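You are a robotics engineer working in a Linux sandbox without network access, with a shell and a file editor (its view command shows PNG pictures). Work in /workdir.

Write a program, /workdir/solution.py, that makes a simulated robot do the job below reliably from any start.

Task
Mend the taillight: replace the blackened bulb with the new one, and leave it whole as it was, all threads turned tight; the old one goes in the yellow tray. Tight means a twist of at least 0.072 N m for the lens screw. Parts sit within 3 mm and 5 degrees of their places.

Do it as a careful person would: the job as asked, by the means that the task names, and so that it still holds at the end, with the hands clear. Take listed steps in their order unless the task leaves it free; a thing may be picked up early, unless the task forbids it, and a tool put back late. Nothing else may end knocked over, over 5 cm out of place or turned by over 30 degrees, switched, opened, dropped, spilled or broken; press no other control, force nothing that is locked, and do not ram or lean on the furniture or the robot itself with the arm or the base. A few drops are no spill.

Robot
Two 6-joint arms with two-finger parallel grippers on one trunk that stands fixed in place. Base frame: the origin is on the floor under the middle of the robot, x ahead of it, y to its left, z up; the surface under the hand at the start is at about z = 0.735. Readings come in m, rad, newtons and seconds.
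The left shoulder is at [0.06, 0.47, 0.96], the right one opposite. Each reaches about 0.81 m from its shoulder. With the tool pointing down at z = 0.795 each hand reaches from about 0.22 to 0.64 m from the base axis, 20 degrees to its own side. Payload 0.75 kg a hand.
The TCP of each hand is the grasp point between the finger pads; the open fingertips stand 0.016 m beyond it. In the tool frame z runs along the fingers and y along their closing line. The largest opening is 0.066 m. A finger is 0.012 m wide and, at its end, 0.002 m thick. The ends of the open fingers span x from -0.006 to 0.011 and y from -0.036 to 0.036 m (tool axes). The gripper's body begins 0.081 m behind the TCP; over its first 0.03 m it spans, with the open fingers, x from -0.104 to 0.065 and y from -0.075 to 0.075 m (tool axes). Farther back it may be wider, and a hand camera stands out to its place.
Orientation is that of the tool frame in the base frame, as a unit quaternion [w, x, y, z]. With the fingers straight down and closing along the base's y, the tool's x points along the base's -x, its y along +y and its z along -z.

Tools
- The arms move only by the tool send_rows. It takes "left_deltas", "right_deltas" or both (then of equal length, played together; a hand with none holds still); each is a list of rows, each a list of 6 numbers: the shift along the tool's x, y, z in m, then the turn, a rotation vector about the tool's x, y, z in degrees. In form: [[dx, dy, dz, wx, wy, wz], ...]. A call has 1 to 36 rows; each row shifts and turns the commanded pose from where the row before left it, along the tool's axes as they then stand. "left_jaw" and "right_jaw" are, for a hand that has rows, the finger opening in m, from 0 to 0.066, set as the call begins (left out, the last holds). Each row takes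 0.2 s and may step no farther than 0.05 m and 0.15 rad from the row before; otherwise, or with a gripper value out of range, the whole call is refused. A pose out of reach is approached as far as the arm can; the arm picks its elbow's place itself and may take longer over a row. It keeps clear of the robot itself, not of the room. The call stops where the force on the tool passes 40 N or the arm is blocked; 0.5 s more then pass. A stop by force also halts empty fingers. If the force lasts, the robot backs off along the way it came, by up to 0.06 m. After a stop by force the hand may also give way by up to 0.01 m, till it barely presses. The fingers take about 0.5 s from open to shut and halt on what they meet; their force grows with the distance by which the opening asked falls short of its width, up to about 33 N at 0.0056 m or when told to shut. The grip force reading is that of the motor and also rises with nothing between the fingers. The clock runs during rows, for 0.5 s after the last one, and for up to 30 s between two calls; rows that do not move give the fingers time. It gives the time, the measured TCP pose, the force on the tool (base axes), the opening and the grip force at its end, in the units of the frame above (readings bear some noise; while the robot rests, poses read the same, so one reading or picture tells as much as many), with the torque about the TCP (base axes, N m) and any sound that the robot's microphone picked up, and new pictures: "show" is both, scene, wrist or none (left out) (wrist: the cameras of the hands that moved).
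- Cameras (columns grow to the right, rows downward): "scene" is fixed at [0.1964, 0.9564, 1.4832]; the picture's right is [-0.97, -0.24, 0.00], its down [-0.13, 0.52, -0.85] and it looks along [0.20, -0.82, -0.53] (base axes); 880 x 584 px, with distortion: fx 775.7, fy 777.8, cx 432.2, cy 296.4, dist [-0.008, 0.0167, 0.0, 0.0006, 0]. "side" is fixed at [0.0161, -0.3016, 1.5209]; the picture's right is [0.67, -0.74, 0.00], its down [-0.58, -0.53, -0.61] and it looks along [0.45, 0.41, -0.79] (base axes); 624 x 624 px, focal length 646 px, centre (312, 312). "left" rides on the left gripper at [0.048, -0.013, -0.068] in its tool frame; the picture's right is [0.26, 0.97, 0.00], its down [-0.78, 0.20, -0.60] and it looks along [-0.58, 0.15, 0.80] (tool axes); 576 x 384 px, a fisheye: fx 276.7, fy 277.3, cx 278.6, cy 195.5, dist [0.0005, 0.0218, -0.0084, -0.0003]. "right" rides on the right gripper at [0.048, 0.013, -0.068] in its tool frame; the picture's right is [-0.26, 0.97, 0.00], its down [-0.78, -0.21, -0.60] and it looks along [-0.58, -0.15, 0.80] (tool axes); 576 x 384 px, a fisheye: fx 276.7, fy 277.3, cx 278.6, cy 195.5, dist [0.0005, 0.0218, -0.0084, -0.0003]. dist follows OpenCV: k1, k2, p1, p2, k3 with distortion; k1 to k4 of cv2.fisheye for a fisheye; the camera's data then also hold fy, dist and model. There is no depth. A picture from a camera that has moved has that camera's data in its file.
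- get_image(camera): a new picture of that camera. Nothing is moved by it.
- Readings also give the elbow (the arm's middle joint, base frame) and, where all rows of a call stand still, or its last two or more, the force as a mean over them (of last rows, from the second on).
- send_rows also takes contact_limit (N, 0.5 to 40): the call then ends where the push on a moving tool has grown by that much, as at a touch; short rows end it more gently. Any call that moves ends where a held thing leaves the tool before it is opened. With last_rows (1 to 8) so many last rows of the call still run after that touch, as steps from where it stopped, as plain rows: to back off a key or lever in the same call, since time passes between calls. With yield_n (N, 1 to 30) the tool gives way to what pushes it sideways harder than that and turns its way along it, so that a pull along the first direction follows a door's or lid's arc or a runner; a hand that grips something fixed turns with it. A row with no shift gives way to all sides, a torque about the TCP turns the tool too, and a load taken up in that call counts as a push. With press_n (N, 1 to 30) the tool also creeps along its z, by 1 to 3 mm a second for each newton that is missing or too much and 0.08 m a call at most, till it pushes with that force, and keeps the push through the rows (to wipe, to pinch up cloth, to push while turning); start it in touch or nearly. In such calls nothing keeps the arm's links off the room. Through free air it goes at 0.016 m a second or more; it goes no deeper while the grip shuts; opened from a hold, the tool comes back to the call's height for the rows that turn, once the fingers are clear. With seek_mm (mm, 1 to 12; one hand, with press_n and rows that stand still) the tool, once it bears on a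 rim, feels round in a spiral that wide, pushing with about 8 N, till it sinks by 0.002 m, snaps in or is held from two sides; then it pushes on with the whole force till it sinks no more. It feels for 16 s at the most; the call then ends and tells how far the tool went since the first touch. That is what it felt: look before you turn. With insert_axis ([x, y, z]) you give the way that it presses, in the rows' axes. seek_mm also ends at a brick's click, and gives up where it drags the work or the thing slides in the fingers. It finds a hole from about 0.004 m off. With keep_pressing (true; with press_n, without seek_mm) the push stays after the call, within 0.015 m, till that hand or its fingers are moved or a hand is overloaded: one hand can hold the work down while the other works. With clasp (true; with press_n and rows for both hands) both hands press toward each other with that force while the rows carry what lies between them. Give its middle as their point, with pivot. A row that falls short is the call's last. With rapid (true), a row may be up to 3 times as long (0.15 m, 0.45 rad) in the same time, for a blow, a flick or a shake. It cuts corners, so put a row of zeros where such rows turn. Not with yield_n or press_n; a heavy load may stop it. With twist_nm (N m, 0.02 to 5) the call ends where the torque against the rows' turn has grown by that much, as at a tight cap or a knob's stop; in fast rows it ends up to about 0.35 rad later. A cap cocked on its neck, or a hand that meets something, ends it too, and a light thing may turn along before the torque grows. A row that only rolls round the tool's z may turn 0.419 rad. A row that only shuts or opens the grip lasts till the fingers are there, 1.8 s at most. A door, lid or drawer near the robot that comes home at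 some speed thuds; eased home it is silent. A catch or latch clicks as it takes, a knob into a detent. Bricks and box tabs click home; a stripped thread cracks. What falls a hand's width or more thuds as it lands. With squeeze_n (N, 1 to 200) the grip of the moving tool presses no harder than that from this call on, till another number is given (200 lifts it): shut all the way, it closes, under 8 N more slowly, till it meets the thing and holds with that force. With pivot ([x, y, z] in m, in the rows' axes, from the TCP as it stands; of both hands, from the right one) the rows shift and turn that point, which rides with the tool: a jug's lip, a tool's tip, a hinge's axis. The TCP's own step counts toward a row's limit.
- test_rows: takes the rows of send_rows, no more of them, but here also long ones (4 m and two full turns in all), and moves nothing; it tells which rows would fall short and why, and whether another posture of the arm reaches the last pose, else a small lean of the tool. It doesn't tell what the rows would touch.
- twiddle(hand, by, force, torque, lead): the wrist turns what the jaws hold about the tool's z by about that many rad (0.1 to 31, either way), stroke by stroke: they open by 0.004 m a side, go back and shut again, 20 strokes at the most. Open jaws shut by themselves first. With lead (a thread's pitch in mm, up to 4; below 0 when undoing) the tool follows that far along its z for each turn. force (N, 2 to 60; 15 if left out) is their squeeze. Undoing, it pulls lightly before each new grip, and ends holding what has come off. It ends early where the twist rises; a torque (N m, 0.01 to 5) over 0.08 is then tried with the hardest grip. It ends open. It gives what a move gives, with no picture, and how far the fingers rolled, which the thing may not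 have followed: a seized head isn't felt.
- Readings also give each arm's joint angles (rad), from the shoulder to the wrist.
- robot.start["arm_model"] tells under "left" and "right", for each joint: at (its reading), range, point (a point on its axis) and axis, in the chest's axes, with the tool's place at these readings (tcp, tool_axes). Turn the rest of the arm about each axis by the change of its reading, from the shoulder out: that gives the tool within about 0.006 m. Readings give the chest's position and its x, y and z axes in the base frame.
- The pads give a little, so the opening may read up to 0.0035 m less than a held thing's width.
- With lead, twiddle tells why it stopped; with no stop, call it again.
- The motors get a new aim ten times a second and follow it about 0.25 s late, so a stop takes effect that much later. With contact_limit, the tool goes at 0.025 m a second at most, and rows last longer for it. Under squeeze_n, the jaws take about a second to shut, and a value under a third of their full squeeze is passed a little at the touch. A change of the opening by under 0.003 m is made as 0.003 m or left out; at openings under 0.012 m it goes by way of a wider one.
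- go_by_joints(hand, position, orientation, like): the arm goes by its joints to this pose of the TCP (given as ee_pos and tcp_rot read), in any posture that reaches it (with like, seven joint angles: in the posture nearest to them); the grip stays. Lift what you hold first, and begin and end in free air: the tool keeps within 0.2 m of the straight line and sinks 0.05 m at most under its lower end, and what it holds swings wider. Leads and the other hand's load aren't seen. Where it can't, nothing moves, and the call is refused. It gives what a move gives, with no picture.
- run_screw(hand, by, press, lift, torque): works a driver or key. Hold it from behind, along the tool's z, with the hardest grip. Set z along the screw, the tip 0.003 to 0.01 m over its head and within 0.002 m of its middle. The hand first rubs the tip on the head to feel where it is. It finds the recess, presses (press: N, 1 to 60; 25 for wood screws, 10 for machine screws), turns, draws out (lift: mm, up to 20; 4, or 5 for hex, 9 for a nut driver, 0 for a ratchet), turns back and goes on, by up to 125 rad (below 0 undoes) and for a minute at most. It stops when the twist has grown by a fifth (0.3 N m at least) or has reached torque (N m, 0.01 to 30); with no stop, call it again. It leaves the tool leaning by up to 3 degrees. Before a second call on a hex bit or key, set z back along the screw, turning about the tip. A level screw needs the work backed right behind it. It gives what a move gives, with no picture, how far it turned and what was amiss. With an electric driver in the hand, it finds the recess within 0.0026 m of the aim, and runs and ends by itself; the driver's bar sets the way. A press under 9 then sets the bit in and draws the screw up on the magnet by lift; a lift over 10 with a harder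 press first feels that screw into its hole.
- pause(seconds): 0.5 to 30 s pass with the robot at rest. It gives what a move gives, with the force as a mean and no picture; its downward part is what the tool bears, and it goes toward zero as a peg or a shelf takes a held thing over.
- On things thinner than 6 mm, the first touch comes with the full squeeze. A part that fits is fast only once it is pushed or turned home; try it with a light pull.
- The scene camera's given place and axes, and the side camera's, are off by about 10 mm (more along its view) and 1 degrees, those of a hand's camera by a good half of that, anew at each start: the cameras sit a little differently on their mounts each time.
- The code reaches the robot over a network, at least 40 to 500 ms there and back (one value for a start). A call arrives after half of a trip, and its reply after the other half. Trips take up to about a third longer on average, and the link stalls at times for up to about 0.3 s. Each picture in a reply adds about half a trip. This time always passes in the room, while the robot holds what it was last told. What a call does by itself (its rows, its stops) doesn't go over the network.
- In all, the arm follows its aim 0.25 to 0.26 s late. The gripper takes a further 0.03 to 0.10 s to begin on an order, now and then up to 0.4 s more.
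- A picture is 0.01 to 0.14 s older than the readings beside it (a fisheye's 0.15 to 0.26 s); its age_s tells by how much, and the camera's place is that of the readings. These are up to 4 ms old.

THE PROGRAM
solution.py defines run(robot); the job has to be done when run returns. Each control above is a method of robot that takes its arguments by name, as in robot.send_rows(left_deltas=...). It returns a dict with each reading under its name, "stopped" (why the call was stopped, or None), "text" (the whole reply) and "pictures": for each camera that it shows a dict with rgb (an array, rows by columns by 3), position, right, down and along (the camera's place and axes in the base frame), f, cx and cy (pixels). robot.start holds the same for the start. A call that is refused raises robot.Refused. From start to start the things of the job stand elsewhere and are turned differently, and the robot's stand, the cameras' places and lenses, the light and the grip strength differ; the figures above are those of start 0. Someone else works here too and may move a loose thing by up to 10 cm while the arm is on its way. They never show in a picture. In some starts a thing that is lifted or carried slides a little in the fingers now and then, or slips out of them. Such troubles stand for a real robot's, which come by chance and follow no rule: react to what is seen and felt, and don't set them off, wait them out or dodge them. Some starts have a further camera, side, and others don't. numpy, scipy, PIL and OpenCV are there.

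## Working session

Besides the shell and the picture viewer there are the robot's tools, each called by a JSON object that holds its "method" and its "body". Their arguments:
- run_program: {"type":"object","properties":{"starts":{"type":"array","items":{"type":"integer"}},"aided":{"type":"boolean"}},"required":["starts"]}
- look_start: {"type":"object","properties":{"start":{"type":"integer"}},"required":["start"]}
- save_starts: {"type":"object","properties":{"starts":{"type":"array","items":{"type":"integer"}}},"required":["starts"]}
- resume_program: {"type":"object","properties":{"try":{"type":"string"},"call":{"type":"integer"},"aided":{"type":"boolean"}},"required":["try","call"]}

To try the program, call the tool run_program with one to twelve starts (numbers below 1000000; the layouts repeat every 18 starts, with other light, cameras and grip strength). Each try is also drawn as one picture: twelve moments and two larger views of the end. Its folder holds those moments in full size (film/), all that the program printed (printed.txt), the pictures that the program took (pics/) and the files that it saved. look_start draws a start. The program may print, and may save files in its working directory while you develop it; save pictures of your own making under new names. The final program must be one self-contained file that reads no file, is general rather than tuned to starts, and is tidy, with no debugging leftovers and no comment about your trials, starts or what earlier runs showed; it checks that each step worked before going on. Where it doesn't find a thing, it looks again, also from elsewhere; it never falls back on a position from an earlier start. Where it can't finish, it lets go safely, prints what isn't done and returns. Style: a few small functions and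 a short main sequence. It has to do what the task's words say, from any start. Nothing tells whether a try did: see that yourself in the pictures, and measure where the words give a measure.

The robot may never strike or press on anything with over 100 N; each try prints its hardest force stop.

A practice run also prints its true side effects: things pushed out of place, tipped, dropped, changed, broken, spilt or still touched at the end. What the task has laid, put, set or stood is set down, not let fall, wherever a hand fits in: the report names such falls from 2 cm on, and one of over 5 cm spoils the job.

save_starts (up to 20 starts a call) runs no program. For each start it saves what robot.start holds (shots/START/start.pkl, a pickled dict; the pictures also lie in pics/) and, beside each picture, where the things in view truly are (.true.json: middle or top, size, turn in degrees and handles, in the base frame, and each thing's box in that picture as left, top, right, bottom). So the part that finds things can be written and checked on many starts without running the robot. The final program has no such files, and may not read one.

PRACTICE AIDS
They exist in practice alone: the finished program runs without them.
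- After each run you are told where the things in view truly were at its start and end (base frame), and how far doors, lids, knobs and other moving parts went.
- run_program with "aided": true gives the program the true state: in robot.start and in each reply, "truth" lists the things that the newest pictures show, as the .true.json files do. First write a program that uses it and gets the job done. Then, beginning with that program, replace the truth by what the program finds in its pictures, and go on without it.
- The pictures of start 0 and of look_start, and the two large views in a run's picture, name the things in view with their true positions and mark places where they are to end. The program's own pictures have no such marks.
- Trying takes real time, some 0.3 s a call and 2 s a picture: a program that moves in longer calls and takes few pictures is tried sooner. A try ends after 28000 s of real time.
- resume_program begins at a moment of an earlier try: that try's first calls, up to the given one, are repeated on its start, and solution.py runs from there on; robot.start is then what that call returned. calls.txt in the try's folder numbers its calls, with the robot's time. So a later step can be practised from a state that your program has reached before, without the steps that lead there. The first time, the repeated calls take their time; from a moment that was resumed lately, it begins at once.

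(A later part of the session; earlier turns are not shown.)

```bash
cd /workdir; wc dev/*.py | tail -30
```

```text
    13     45    694 dev/r5.py
     6     28    308 dev/r6.py
   812   4529  35549 dev/steps.py
   390   2137  16841 dev/steps_v1.py
   586   3232  25550 dev/steps_v2.py
   661   3695  29362 dev/steps_v3.py
   743   4128  32793 dev/steps_v4.py
   799   4370  34641 dev/steps_v5.py
    16     44    953 dev/t1.py
    20     52   1024 dev/t10.py
    33    179   1965 dev/t11.py
    30    147   2088 dev/t12.py
    26     89   1732 dev/t13.py
     5     14    145 dev/t14.py
    23    108   1957 dev/t2.py
    12     45   1066 dev/t3.py
    15     61   1155 dev/t4.py
    12     48   1144 dev/t5.py
    12     45    647 dev/t6.py
    10     35    585 dev/t7.py
     8     20    377 dev/t8.py
    13     32    398 dev/t9.py
    13     52    774 dev/v1.py
     9     50    580 dev/v2.py
    39    116   2200 dev/vis0.py
   364   2500  19410 dev/vision.py
   230   1508  11976 dev/vision_old.py
   324   2227  17321 dev/vision_v1.py
   351   2396  18645 dev/vision_v2.py
  7736  41213 384442 total
```

```bash
cd /workdir/dev; cat core.py
```

```text
"""Mend the taillight: lens off, old bulb into the tray, new bulb in, lens on, both screws tight."""
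import re
from contextlib import suppress
from itertools import chain, islice, product
from types import SimpleNamespace

import cv2
import numpy as np
from numpy.linalg import inv, norm
from scipy.ndimage import (binary_closing, binary_fill_holes, binary_opening, distance_transform_edt, gaussian_filter,
                           label, map_coordinates, maximum_filter, minimum_filter)
from scipy.optimize import least_squares
from scipy.spatial.transform import Rotation


class Trouble(Exception):
    """A step cannot be finished."""


# ---------------------------------------------------------------- geometry

X, Y, Z = np.eye(3)


def frame(position=(0, 0, 0), turn=(0, 0, 0)):
    """A pose from a position and a rotation vector."""
    pose = np.eye(4)
    pose[:3, :3], pose[:3, 3] = cv2.Rodrigues(np.array(turn, float))[0], position
    return pose


def apply(pose, points):
    return np.asarray(points) @ pose[:3, :3].T + pose[:3, 3]


def rotvec(pose):
    return Rotation.from_matrix(pose[:3, :3]).as_rotvec()


def unit(vector):
    return vector / (norm(vector, axis=-1, keepdims=True) + 1e-12)


def swing(start, end):
    """The least turn that takes one direction to another."""
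    return frame(turn=unit(np.cross(start, end)) * np.arccos(np.clip(start @ end, -1, 1)))


def bearing(vector):
    return np.arctan2(vector[1], vector[0])


def grid(*axes):
    return np.stack(np.meshgrid(*axes), -1).reshape(-1, len(axes))


def down(position, heading=0.0, tilt=0.0):
    """The tool pointing down and tilted towards a heading; its camera is on the side that it comes from."""
    return frame(position, heading * Z) @ frame(turn=(np.pi - tilt) * Y)


# ---------------------------------------------------------------- arms

JOINTS = [0, 1, 3, 4, 5, 6]
AXES = np.array([Z, Y, Y, Z, Y, Z])
LINKS = np.array([0 * Z, [0.0595, 0, 0.3], 0.3 * Z, 0 * Z, 0 * Z, 0.2 * Z])
LOWEST = np.array([-3.0, -1.7, 0.5, -2.4, 0.22, -2.95])          # clear of the stops and of the straight postures
HIGHEST = np.array([3.0, 1.2, 3.0, 2.4, 2.1, 2.95])
FRICTION = np.array([0.003, 0.013, 0.008, 0.004, 0.005, 0.004])   # rad by which a joint trails its aim
SAG = np.array([0, -0.019, -0.006, 0, 0, 0])                      # rad by which its aim makes up for the weight
STIFFNESS = np.array([140, 160, 140, 30, 30, 10.0])               # N m / rad
TIP = 0.016                                                       # fingertips beyond the TCP
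MOUNTS = {"left": frame([0.0475, -0.0127, -0.068], [-0.5436, -0.4177, 1.2641]),
          "right": frame([0.0475, 0.0127, -0.068], [-0.4479, -0.5828, 1.7599])}


class Arm:
    """One arm and its camera. `aim` holds the commanded joint angles, `offsets` what their readings lack."""

    def __init__(self, robot, name):
        self.robot, self.name, self.reading = robot, name, robot.start
        model = robot.start["arm_model"][name]
        self.shoulder = np.add(model["point"][1], robot.start["chest position"])
        self.side = np.sign(self.shoulder[1])
        self.signs = np.where(AXES[:, 2], np.sign(model["axis"][0][2]), 1)
        self.mount, self.offsets, self.shut, self.heard = MOUNTS[name], np.zeros(6), False, []
        self.aim, self.sag = self.angles(), SAG

    def read(self, key):
        return np.array(self.reading[f"{self.name}_{key}"])

    def gap(self):
        return float(self.read("finger_gap"))

    def angles(self):
        return self.read("joint angles")[JOINTS] * self.signs

    def chain(self, joints):
        pose = frame(self.shoulder)
        for axis, link, angle in zip(AXES, LINKS, joints):
            pose = pose @ frame(turn=angle * axis) @ frame(link)
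        return pose

    def pose(self, joints=None):
        """Where the tool truly is at these joint readings, or now."""
        return self.chain((self.angles() if joints is None else joints) + self.offsets)

    def joints(self, target):
        """The joint readings at which the tool is at a pose."""
        wrist, upper, fore = apply(target, -LINKS[5]) - self.shoulder, norm(LINKS[1]), norm(LINKS[2])
        bend = np.arccos(np.clip((wrist @ wrist - upper ** 2 - fore ** 2) / (2 * upper * fore), -1, 1))
        lift = np.arctan2(norm(wrist[:2]), wrist[2]) - np.arctan2(fore * np.sin(bend), upper + fore * np.cos(bend))
        crank = np.arctan2(LINKS[1, 0], LINKS[1, 2])
        hand = inv(frame(turn=bearing(wrist) * Z) @ frame(turn=(lift + bend) * Y)) @ target
        turns = bearing(hand[:, 2]), np.arccos(np.clip(hand[2, 2], -1, 1)), bearing(hand[2, :2] * [-1, 1])
        return np.r_[bearing(wrist), lift - crank, bend + crank, turns] - self.offsets

    def margin(self, *targets):
        """By how many rad the joints keep inside their working range at all these poses."""
        joints = np.array([self.joints(target) for target in targets])
        return min((joints - LOWEST).min(), (HIGHEST - joints).min())

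    def checked(self, target):
        if self.margin(target) < -0.08:
            raise Trouble(f"the {self.name} arm cannot reach {target[:3, 3].round(3)}")
        return self.joints(target)

    def call(self, control, **arguments):
        try:
            self.reading = control(**arguments)
        except self.robot.Refused as refusal:
            raise Trouble(f"the {self.name} arm refused: {refusal}")
        self.heard += re.findall("heard: (.*)", self.reading["text"])
        if self.reading["stopped"]:
            self.aim = self.angles()
            raise Trouble(f"the {self.name} arm stopped: {self.reading['stopped']}")

    def send(self, path, jaw=None, **options):
        """Run through joint aims, a row each."""
        if jaw is not None:
            options[f"{self.name}_jaw"], self.shut = float(jaw), jaw == 0
        for first in range(0, len(path), 36):
            poses = [self.chain(joints) for joints in [self.aim, *path[first:first + 36]]]
            steps = [inv(a) @ b for a, b in zip(poses, poses[1:])]
            rows = [np.round(np.r_[step[:3, 3], np.degrees(rotvec(step))], 8).tolist() for step in steps]
            self.call(self.robot.send_rows, **{f"{self.name}_deltas": rows}, **options)
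            self.aim = path[first:first + 36][-1]

    def towards(self, goal, rate=0.1):
        """Joint aims from the present one to a goal, at so many rad a row."""
        change = np.abs(goal - self.aim)
        return list(np.linspace(self.aim, goal, int(max(change[:3].sum() * 1.6, change.sum()) / rate) + 2)[1:])

    def go(self, goal, rate=0.1):
        self.send(self.towards(goal, rate) + [goal])

    def roll_to(self, wrist, **options):
        self.send(self.towards(np.r_[self.aim[:5], wrist], 0.41), **options)

    def travel(self, target):
        """Go to a pose through free air, by the joints."""
        goal, like = self.checked(target) + SAG, np.zeros(7)
        pose, like[JOINTS] = self.chain(goal), goal * self.signs
        turn = np.roll(Rotation.from_matrix(pose[:3, :3]).as_quat(), 1)
        self.call(self.robot.go_by_joints, hand=self.name, position=pose[:3, 3].tolist(), orientation=turn.tolist(),
                  like=like.tolist())
        self.aim, self.sag = goal, SAG

    def meant(self):
        """The pose at which the aim leaves the tool in free air."""
        return self.pose(self.aim - self.sag)

    def move(self, target):
        """Go to a pose, the TCP on a straight line and each joint helped over its friction."""
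        start, goal, ends = self.aim - self.sag, self.checked(target), (self.meant()[:3, 3], target[:3, 3])
        count, path = int(max(norm(np.subtract(*ends)) / 0.02, np.abs(goal - start).sum() / 0.1)) + 2, []
        for joints, point in zip(np.linspace(start, goal, count)[1:], np.linspace(*ends, count)[1:]):
            pose = self.pose(joints)
            path.append(self.checked(frame(point - pose[:3, 3]) @ pose))
        pushed = path + self.sag + FRICTION * np.clip(np.diff([self.angles(), *path], axis=0) / 0.003, -1, 1)
        self.send([*self.towards(pushed[0]), *pushed[1:], pushed[-1], pushed[-1], goal + self.sag])

    def rise(self, height):
        self.move(frame(height * Z) @ self.meant())

    def reach(self, target, across=0.0015, upright=0.002, tries=5):
        """Come to rest at a pose, learning by how much the joints sag there."""
        for _ in range(tries):
            self.move(target)
            error, miss = self.pose()[:3, 3] - target[:3, 3], self.joints(target) - self.angles()
            if VERBOSE: print("   miss", (miss * 1e3).round(0), "err", (error * 1e3).round(1), "sag", (self.sag * 1e3).round(0))
            if norm(error[:2]) < across and abs(error[2]) < upright:
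                return
            self.sag = np.clip(self.sag + 0.5 * miss / max(1, norm(error) / 0.008), SAG - 0.02, SAG + 0.02)
        if norm(error) > 0.006:
            raise Trouble(f"the {self.name} hand does not get to {target[:3, 3].round(3)}")

    def loaded(self, force, aim):
        """The joint aims at which the tool, held where it is, pushes downward by so much more than at this aim."""
        sink = np.array([self.pose()[2, 3] - self.pose(self.angles() + 1e-4 * e)[2, 3] for e in np.eye(6)]) / 1e-4
        return aim + sink * force / STIFFNESS

    def press(self, force):
        self.go(self.loaded(force, self.aim), 0.03)

    def sway(self, goal, rows):
        """Go slowly to a joint aim, swaying from the waist so that what the hand holds does not stick."""
        swings = np.outer(0.008 * np.sin(np.arange(rows) * np.pi / 3), np.eye(6)[0])
        self.send([*(np.linspace(self.aim, goal, rows) + swings), goal, goal])

    def grip(self, opening, squeeze=200, rows=1):
        """Set the jaws and tell their gap."""
        self.send([self.aim] * rows, opening, squeeze_n=squeeze)
        return self.gap()

    def look(self):
        self.send([self.aim] * 2, show="wrist")
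        return View(self.reading["pictures"][self.name], self)
```

```bash
cd /workdir/dev; cat vision.py
```

```text
# ---------------------------------------------------------------- pictures

BRIGHTER, WARMER = np.array([0.6, 0.6, 0.6]), np.array([1.2, 0.3, -1.5])
SPOKES = np.array([[np.cos(a), np.sin(a)] for a in np.arange(24) * np.pi / 12])
PITCH = 0.0015
MAP = np.stack(np.meshgrid(np.arange(0.14, 0.6, PITCH), np.arange(-0.46, 0.46, PITCH), 0.0), -1)[:, :, 0]
FINGER_PARTS = [
    [[-0.0012, 0, TIP], [0.0086, 0, TIP], [0.0086, 0.0021, TIP], [0.018, 0.02, -0.028], [-0.022, 0.005, -0.044],
     [0.018, 0.004, -0.044]],
    [[0.02, 0.003, -0.03], [0.02, 0.022, -0.024], [0.02, 0.036, -0.03], [0.02, 0.042, -0.05], [0.02, 0.06, -0.075],
     [-0.03, 0.0, -0.08], [-0.02, 0.003, -0.04]]]


class View:
    """A picture of a hand's fisheye camera with the pose that it was taken from."""

    def __init__(self, picture, arm):
        self.joints, self.tool, self.gap = arm.angles(), arm.pose(), arm.gap()
        self.camera = self.tool @ arm.mount
        self.focal, self.centre = np.array([picture["f"], picture["fy"]]), np.array([picture["cx"], picture["cy"]])
        self.lens = np.r_[picture["dist"][3::-1], 1]
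        self.rgb = gaussian_filter(picture["rgb"].astype(float), (0.7, 0.7, 0))
        self.clear = self.without_fingers()

    def without_fingers(self):
        """Mask of what the fingers and the lens's dark corners leave free."""
        free = np.zeros(self.rgb.shape[:2], np.uint8)
        cv2.circle(free, self.centre.astype(int), 296, 1, -1)
        free[[0, -1]] = free[:, [0, -1]] = 0
        for side in (-1, 1):
            for part in FINGER_PARTS:
                corners = self.pixels(apply(self.tool, (np.array(part) + self.gap / 2 * Y) * [1, side, 1]))
                cv2.fillConvexPoly(free, cv2.convexHull(np.int32(corners)), 0)
        return cv2.erode(free, np.ones((7, 7))).astype(float)

    def pixels(self, points, camera=None):
        local = apply(inv(self.camera if camera is None else camera), points)
        radius = norm(local[..., :2], axis=-1, keepdims=True) + 1e-12
        angle = np.arctan2(radius, local[..., 2:])
        return local[..., :2] / radius * angle * np.polyval(self.lens, angle ** 2) * self.focal + self.centre

    def rays(self, pixels):
        plane = (np.asarray(pixels) - self.centre) / self.focal
        angle = radius = norm(plane, axis=-1, keepdims=True)
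        for _ in range(8):
            angle = radius / np.polyval(self.lens, angle ** 2)
        return np.concatenate([unit(plane) * np.sin(angle), np.cos(angle)], -1) @ self.camera[:3, :3].T

    def plan(self, image, height):
        """An image of this view as a map of the bench at a height; zero where it is out of sight."""
        pixels = self.pixels(MAP + height * Z).astype(np.float32)
        return cv2.remap((image.T * self.clear.T).T, pixels, None, cv2.INTER_LINEAR)

    def slopes(self, image=None):
        """The smoothed gradient, by row, column, channel and direction."""
        smooth = gaussian_filter(self.rgb if image is None else image, (1.5, 1.5, 0))
        return np.stack([np.gradient(smooth, axis=1), np.gradient(smooth, axis=0)], -1)

    def outline(self, edges, camera=None):
        """Pixels and picture normals of edge samples."""
        ends = self.pixels(edges, camera)
        return ends[:, 0], unit(ends[:, 1] - ends[:, 0])[:, ::-1] * [-1, 1]

    def snap(self, pixels, normals, tones, reach):
        """The strongest edge of the right tone near each pixel along its normal, and a weight for it."""
        steps = np.arange(-reach - 1, reach + 1.01, 0.5)
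        colours = sample(self.rgb, pixels[:, None] + normals[:, None] * steps[:, None])
        change = strength(colours[:, 2:] - colours[:, :-2], tones[:, None])
        best, rows = change[:, 1:-1].argmax(1) + 1, np.arange(len(pixels))
        before, peak, after = (change[rows, best + k] for k in (-1, 0, 1))
        offset = steps[best + 1] + 0.25 * np.clip((before - after) / np.minimum(before - 2 * peak + after, -1e-9), -1, 1)
        return pixels + normals * offset[:, None], np.clip(peak / 10, 0, 1) * (peak >= before) * (peak >= after)


def strength(change, tones):
    """How much of a change of colour goes the way of the tone; with no tone, any change counts."""
    return np.where(tones.any(-1), (change * tones).sum(-1), norm(change, axis=-1))


def sample(image, pixels):
    """Interpolated values of a picture."""
    if image.ndim == 3:
        return np.stack([sample(image[..., c], pixels) for c in range(image.shape[2])], -1)
    return map_coordinates(image, [pixels[..., 1], pixels[..., 0]], order=1, mode="nearest")


def nearest(image, pixels):
    column, row = np.moveaxis(np.round(pixels).astype(int), -1, 0)
    return image[np.clip(row, 0, image.shape[0] - 1), np.clip(column, 0, image.shape[1] - 1)]


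def edges_along(points, spacing):
    """Edge samples (a point and one just beyond it) along a line of points."""
    points = np.array(points, float)
    way = np.r_[0, np.cumsum(norm(np.diff(points, axis=0), axis=1))]
    at = np.arange(spacing / 2, way[-1] - 1e-4, spacing)[:, None] + [0, 1e-4]
    return np.stack([np.interp(at, way, column) for column in points.T], -1)


def rounded(half_x, half_y, radius, height=0.0, spacing=0.004):
    """Edge samples round a level rectangle with round corners."""
    points = [[x * (half_x - radius) + radius * np.cos(a), y * (half_y - radius) + radius * np.sin(a), height]
              for k, (x, y) in enumerate([(1, 1), (-1, 1), (-1, -1), (1, -1)])
              for a in np.linspace(k, k + 1, 12) * np.pi / 2]
    return edges_along(points + points[:1], spacing)


def finger_edges(gap):
    """The outline of the two fingertips in the tool frame, with the dark side always on the same hand."""
    inner = [[-0.01, 0.0024, -0.0094], [-0.0021, 0.0002, 0.0134]]
    end = [[0.0, 0, TIP], [0.0076, 0, TIP]]
    outer = [[0.009, 0.0028, 0.0142], [0.012, 0.0087, -0.0002]]
    one = np.vstack([edges_along(line, 0.0013) for line in (inner, end, outer)]) + gap / 2 * Y
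    return np.vstack([one * [1, -1, 1], one[:, ::-1]])


def fit_mount(mount, views):
    """Where the camera truly sits on the hand, from the fingertips in these views."""
    def moved(change):
        return frame(change[:3]) @ mount @ frame(turn=change[3:])

    def errors(change):
        return np.concatenate([weight * ((view.pixels(points, moved(change)) - seen) * normals).sum(1) / 0.3
                               for view, points, normals, seen, weight in matches] + [change / 0.007])

    span = np.arange(-0.018, 0.0181, 0.001)
    shifts, score = grid(span, span, span[::2]), 0
    for view in views[:4]:
        pixels, normals = view.outline(finger_edges(view.gap), mount)
        slopes = view.slopes(np.log(view.rgb.max(2, keepdims=True) + 10))[:, :, 0]
        found = nearest(slopes, view.pixels(finger_edges(view.gap)[:, 0] - shifts[:, None], mount))
        score = score + np.clip((found * normals).sum(-1), -0.03, 0.1).sum(1)
    change = np.r_[shifts[np.argmax(score)], 0, 0, 0]
    for reach in (4, 3, 2, 2):
        matches = []
        for view in views:
            edges = finger_edges(view.gap)
            pixels, normals = view.outline(edges, moved(change))
            matches.append((view, edges[:, 0], normals, *view.snap(pixels, normals, BRIGHTER[None], reach)))
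        change = least_squares(errors, change, loss="cauchy", x_scale=[1e-3] * 3 + [1e-2] * 3).x
    weights = np.concatenate([match[4] for match in matches])
    return moved(change), np.mean((np.abs(errors(change)[:-6]) < 2) & (weights > 0.3))


def search(view, shape, pose, width, turn):
    """The pose within a width and a turn of the given one at which a shape's edges show best."""
    slopes, best = view.slopes() * view.clear[..., None, None], (-1, pose)
    span = np.linspace(-width, width, 2 * int(min(width / 0.001, 16)) + 1)
    shifts = grid(span, span, [0])
    for rise, yaw in grid(np.linspace(-1, 1, 5) * min(width / 2, 0.015), np.arange(-turn, turn + 0.001, 0.035)):
        trial = pose @ frame(rise * Z, yaw * Z)
        edges, tones = apply(trial, shape[0][::2]), shape[1][::2]
        found = nearest(slopes, view.pixels(edges[:, 0] + (shifts @ trial[:3, :3].T)[:, None]))
        score = np.clip(strength((found * view.outline(edges)[1][:, None]).sum(-1), tones), 0, 10).sum(1)
        if score.max() > best[0]:
            best = score.max(), trial @ frame(shifts[score.argmax()])
    return best[1]


def fit(views, shape, pose, tilt=0.02, rise=0.004):
    """Refine a thing's pose on its edges. Gives the pose and the share of the edges in sight that agree."""
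    (edges, tones), change, spread = shape, np.zeros(6), np.array([0.02, 0.02, rise, tilt, tilt, 0.1]) / 3

    def errors(change):
        trial = pose @ frame(change[:3], change[3:])
        return np.concatenate([weight * ((view.pixels(apply(trial, points)) - seen) * normals).sum(1) / 0.4
                               for view, points, normals, seen, weight in matches] + [change / spread])

    for reach in (5, 3, 2, 2):
        trial, matches = pose @ frame(change[:3], change[3:]), []
        for view in views:
            pixels, normals = view.outline(apply(trial, edges))
            seen = nearest(view.clear, pixels) > 0
            snapped = view.snap(pixels[seen], normals[seen], tones[seen], reach)
            matches.append((view, edges[seen, 0], normals[seen], *snapped))
        change = least_squares(errors, change, loss="soft_l1", x_scale=[1e-3] * 3 + [1e-2] * 3).x
    weights = np.concatenate([match[4] for match in matches])
    agreeing = np.sum((np.abs(errors(change)[:-6]) < 2) & (weights > 0.3))
    return pose @ frame(change[:3], change[3:]), agreeing / max(len(weights), 25)


def disc(view, image, point, radius, width):
    """The ray to the middle of a round spot that is darker in this image than its ground, and its contrast."""
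    along = unit(point - view.camera[:3, 3])
    across = unit(np.cross(view.camera[:3, 1], along))
    plane, pitch = np.array([across, np.cross(along, across)]), radius / 16
    span = np.arange(-width, width, 2 * pitch)
    centres = grid(span, span)

    def at(places):
        return sample(image, view.pixels(point + places @ plane))

    steps = at(centres[:, None] + 1.25 * radius * SPOKES) - at(centres[:, None] + 0.75 * radius * SPOKES)
    contrast = np.sort(steps, axis=1)[:, :16].mean(1)
    circle = np.r_[centres[contrast.argmax()], radius]
    for _ in range(3):
        radii = circle[2] + np.linspace(-0.3, 0.3, 25) * radius
        rise = np.clip(np.gradient(at(circle[:2] + SPOKES[:, None] * radii[:, None]), axis=1), 0, None) ** 3 + 1e-12
        rim = circle[:2] + SPOKES * ((rise * radii).sum(1) / rise.sum(1))[:, None]
        circle = least_squares(lambda c: (norm(rim - c[:2], axis=1) - c[2]) / pitch, circle, loss="soft_l1", x_scale=1e-3).x
    return unit(point + circle[:2] @ plane - view.camera[:3, 3]), contrast.max()


def crossing(views, rays):
    """The point nearest to the rays of these views, and by how much they miss it."""
    parts = [(np.eye(3) - np.outer(ray, ray), view.camera[:3, 3]) for view, ray in zip(views, rays)]
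    point = np.linalg.solve(sum(p for p, _ in parts), sum(p @ origin for p, origin in parts))
    return point, max(norm(p @ (point - origin)) for p, origin in parts)


def brightness(rgb):
    return np.log(rgb.max(-1) + 8)


def redness(rgb):
    """High on the red lens, low on yellow and brass, about zero on all else."""
    return np.log(rgb + 8) @ [1, -2, 1]


def ring(plan, radius):
    """For each cell of a map, the values of twelve cells round it, sorted."""
    shifts = np.round(radius / PITCH * SPOKES[::2]).astype(int)
    return np.sort([np.roll(plan, shift, (0, 1)) for shift in shifts], axis=0)


def ellipse(middle, half_x, half_y):
    angles = np.linspace(0, 2 * np.pi, 61)[:, None]
    return edges_along(middle + half_x * np.cos(angles) * X + half_y * np.sin(angles) * Y, min(0.004, 0.6 * half_y))


def shape_of(*parts):
    """Edge samples and their tones, from (edges, tone) pairs."""
    return np.vstack([edges for edges, _ in parts]), np.vstack([[tone] * len(edges) for edges, tone in parts])


# The taillight's frame has its origin in the middle of the seated lens's top, x along it and the tab on -y.
SCREWS = (-0.046, 0.046)
PLATE, TAB = rounded(0.071, 0.0335, 0.017, -0.0382), rounded(0.0346, 0.0467, 0.0068, -0.0474)
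LENS = shape_of((rounded(0.0649, 0.0279, 0.0115), 0 * X))
BODY = shape_of((PLATE[(PLATE[:, 0, 1] > -0.032) | (np.abs(PLATE[:, 0, 0]) > 0.039)], WARMER),
                (TAB[TAB[:, 0, 1] < -0.036], WARMER), (ellipse(-0.0351 * Z, 0.035, 0.023), -BRIGHTER),
                *[(ellipse([x, 0, -0.0075], 0.0024, 0.0024), BRIGHTER) for x in SCREWS])
TABLE, BOARD, TOP = 0.735, 0.745, 0.795     # heights of the table, the board and the seated lens
HEAD, MOUTH = 0.0025, -0.035                # of a screw's head and of the socket's mouth over the lens


def see_screws(view, near, within):
    """The rays to the two screw heads, as pale spots in the red the right way apart and near a point; or None."""
    image = redness(view.rgb)
    red = gaussian_filter(view.plan(image, TOP), 0.7)
    spot = ring(red, 0.008)[1] - np.maximum(red, 0)
    found = (spot > 0.1) & (spot == maximum_filter(spot, 9)) & (norm(MAP[..., :2] - near[:2], axis=-1) < within)
    points, scores = MAP[found] + TOP * Z, spot[found]
    pairs = np.minimum(scores, scores[:, None]) * (np.abs(norm(points - points[:, None], axis=-1) - 0.095) < 0.02)
    if not pairs.any():
        return None
    ends = sorted(points[list(np.unravel_index(pairs.argmax(), pairs.shape))], key=lambda point: -point[1])
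    return np.array([disc(view, image, point, 0.0043, 0.004)[0] for point in ends])


def lens_between(view, rays):
    """The lens's pose from the rays to its screws; their spacing tells the height."""
    ends = rays / -rays[:, 2:]
    ends = view.camera[:3, 3] + ends * 0.092 / norm(ends[1] - ends[0])
    return frame(ends.mean(0) - HEAD * Z, bearing(ends[1] - ends[0]) * Z)


def largest(mask):
    labels = label(mask)[0]
    return mask & (labels == np.bincount(labels[mask], minlength=1).argmax())


def bare_ground(views):
    """Maps of the bare board and the bare table: the largest warm and cool regions without an edge."""
    seen = edges = warmth = 0
    for view in views:
        colours = gaussian_filter(view.plan(np.log(view.rgb + 8), BOARD), (1, 1, 0))
        whole = minimum_filter(view.plan(view.clear, BOARD), 9) > 0.99
        change = norm(np.gradient(colours - 0.6 * colours.mean(2, keepdims=True), axis=(0, 1)), axis=(0, 3))
        seen, edges, warmth = seen + whole, edges + whole * (change > 0.042), warmth + whole * (colours @ (X - Z))
    things = label((seen == 0) | (edges > 0))[0]
    plain = binary_opening((things == 0) | (np.bincount(things.ravel())[things] < 120), iterations=2)
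    return largest(plain & (warmth > 0)), largest(plain & (warmth < 0))


def see_bodies(view):
    """Rough poses that the open taillight may have, as a broad dark patch."""
    light = view.plan(brightness(view.rgb), BOARD + 0.012)
    dark = binary_fill_holes(binary_closing((light > 0.1) & (light < np.percentile(light[light > 0.1], 70) - 0.55), iterations=2))
    cores = label(distance_transform_edt(dark) * PITCH > 0.024)[0]
    for k in range(1, cores.max() + 1):
        middle, size, angle = cv2.minAreaRect(np.float32(MAP[cores == k][:, :2]))
        if abs(max(size) - 0.095) < 0.025 and min(size) < 0.045:
            yield frame([*middle, TOP], np.radians(angle + 90 * (size[1] > size[0])) * Z)


def see_tray(view):
    """The middle of the tray's floor, and whether its whole rim is in view; or None."""
    yellow = largest(view.plan(redness(view.rgb), 0.772) < -0.5)
    if yellow.sum() * PITCH ** 2 > 0.003:
        middle, size, _ = cv2.minAreaRect(np.float32(MAP[yellow][:, :2]))
        return np.r_[middle, BOARD + 0.004], norm(np.sort(size) - [0.09, 0.11]) < 0.02


GLASS, STUB = 0.0115, 0.0275     # a bulb's radius, and how far its stub ends from the middle of the glass


def whiteness(rgb):
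    """High on the new bulb's glass."""
    return np.log(rgb.min(-1) + 8)


def sootiness(rgb):
    """High on the old bulb's glass: dark, and less warm than wood."""
    return np.log(rgb + 8) @ [-0.75, 0, 0.5]


def see_glass(view, shade):
    """Where a bulb's glass lies: a spot of its shade with brass beside it; or None."""
    glass, brass = (gaussian_filter(view.plan(image, BOARD + GLASS), 1) for image in (shade(view.rgb), -redness(view.rgb)))
    seen = ring(view.plan(view.clear, BOARD + GLASS), 0.021)[0] > 0.9
    spot = np.minimum(glass, ring(glass, 0.005)[0]) - ring(glass, 0.019)[-3]
    spot *= (ring(brass, 0.016)[-1] > 0.3) & (ring(brass, 0.04)[-2] < 0.3) & (brass < 0.15) & seen
    log("glass", spot.max())
    return MAP[np.unravel_index(spot.argmax(), spot.shape)] + (BOARD + GLASS) * Z if spot.max() > 0.12 else None


def stub_direction(views, glass):
    """The way from the middle of a bulb's glass to its stub, and the share of the stub that shows as brass."""
    directions = np.array([[np.cos(a) * np.cos(b), np.sin(a) * np.cos(b), np.sin(b)]
                           for a, b in grid(np.arange(0, 6.28, 0.15), np.arange(-1.5, 1.51, 0.15))])
    for _ in range(2):
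        score = area = 0
        for view in views:
            eye = view.camera[:3, 3]
            pixels = grid(np.arange(0, 576, 2), np.arange(0, 384, 2))
            off = norm(np.cross(view.rays(pixels), glass - eye), axis=1)
            pixels = pixels[(off > GLASS) & (off < 0.032) & (nearest(view.clear, pixels) > 0)]
            rays, brass = view.rays(pixels), np.clip(-nearest(redness(view.rgb), pixels) / 0.15 - 1.3, 0, 1)
            cover = 0
            for along, radius in ((0.0145, 0.0072), (0.019, 0.0058), (0.0228, 0.0055)):
                centres = glass + along * directions - eye
                gaps = np.sqrt(np.maximum((centres ** 2).sum(1)[:, None] - (centres @ rays.T) ** 2, 0))
                cover = np.maximum(cover, np.clip((radius - gaps) / 0.001 + 0.5, 0, 1))
            score, area = score + cover @ (2 * brass - 1), area + cover.sum(1)
        best, share = directions[score.argmax()], (score / np.maximum(area, 30))[score.argmax()] / 2 + 0.5
        directions = unit(best + grid(*[np.linspace(-0.15, 0.15, 11)] * 3))
    return best, share


def held_bulb(view, bulb):
    """The pose of a held bulb, slid along its axis and leant sideways to where its brass shows."""
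    bulb = bulb @ frame(turn=bearing(apply(inv(bulb), view.camera[:3, 3])) * Z)
    plane = grid([0], np.arange(-0.01, 0.0101, 0.0005), np.arange(0.011, 0.0321, 0.001))
    radius = np.interp(plane[:, 2], [0.0135, 0.0145, 0.0205, 0.0215, 0.028, 0.03], [-0.001, 0.0072, 0.0072, 0.005, 0.005, -0.001])
    inside, brass = np.clip((radius - np.abs(plane[:, 1])) / 0.0005, -1, 1), np.clip(-redness(view.rgb) / 0.1 - 2, -1, 1)
    poses = [bulb @ frame(slide * Z, lean * X) for slide, lean in grid(np.arange(-0.008, 0.0081, 0.0005), np.arange(-0.4, 0.401, 0.01))]
    scores = [np.mean(inside * sample(brass, view.pixels(apply(pose, plane)))) for pose in poses]
    log("held", max(scores), (inv(bulb) @ poses[np.argmax(scores)])[2, 3] * 1e3, np.degrees(rotvec(inv(bulb) @ poses[np.argmax(scores)])[0]))
    if max(scores) < 0.45:
        raise Trouble("the bulb has slipped in the fingers")
    return poses[np.argmax(scores)]
```

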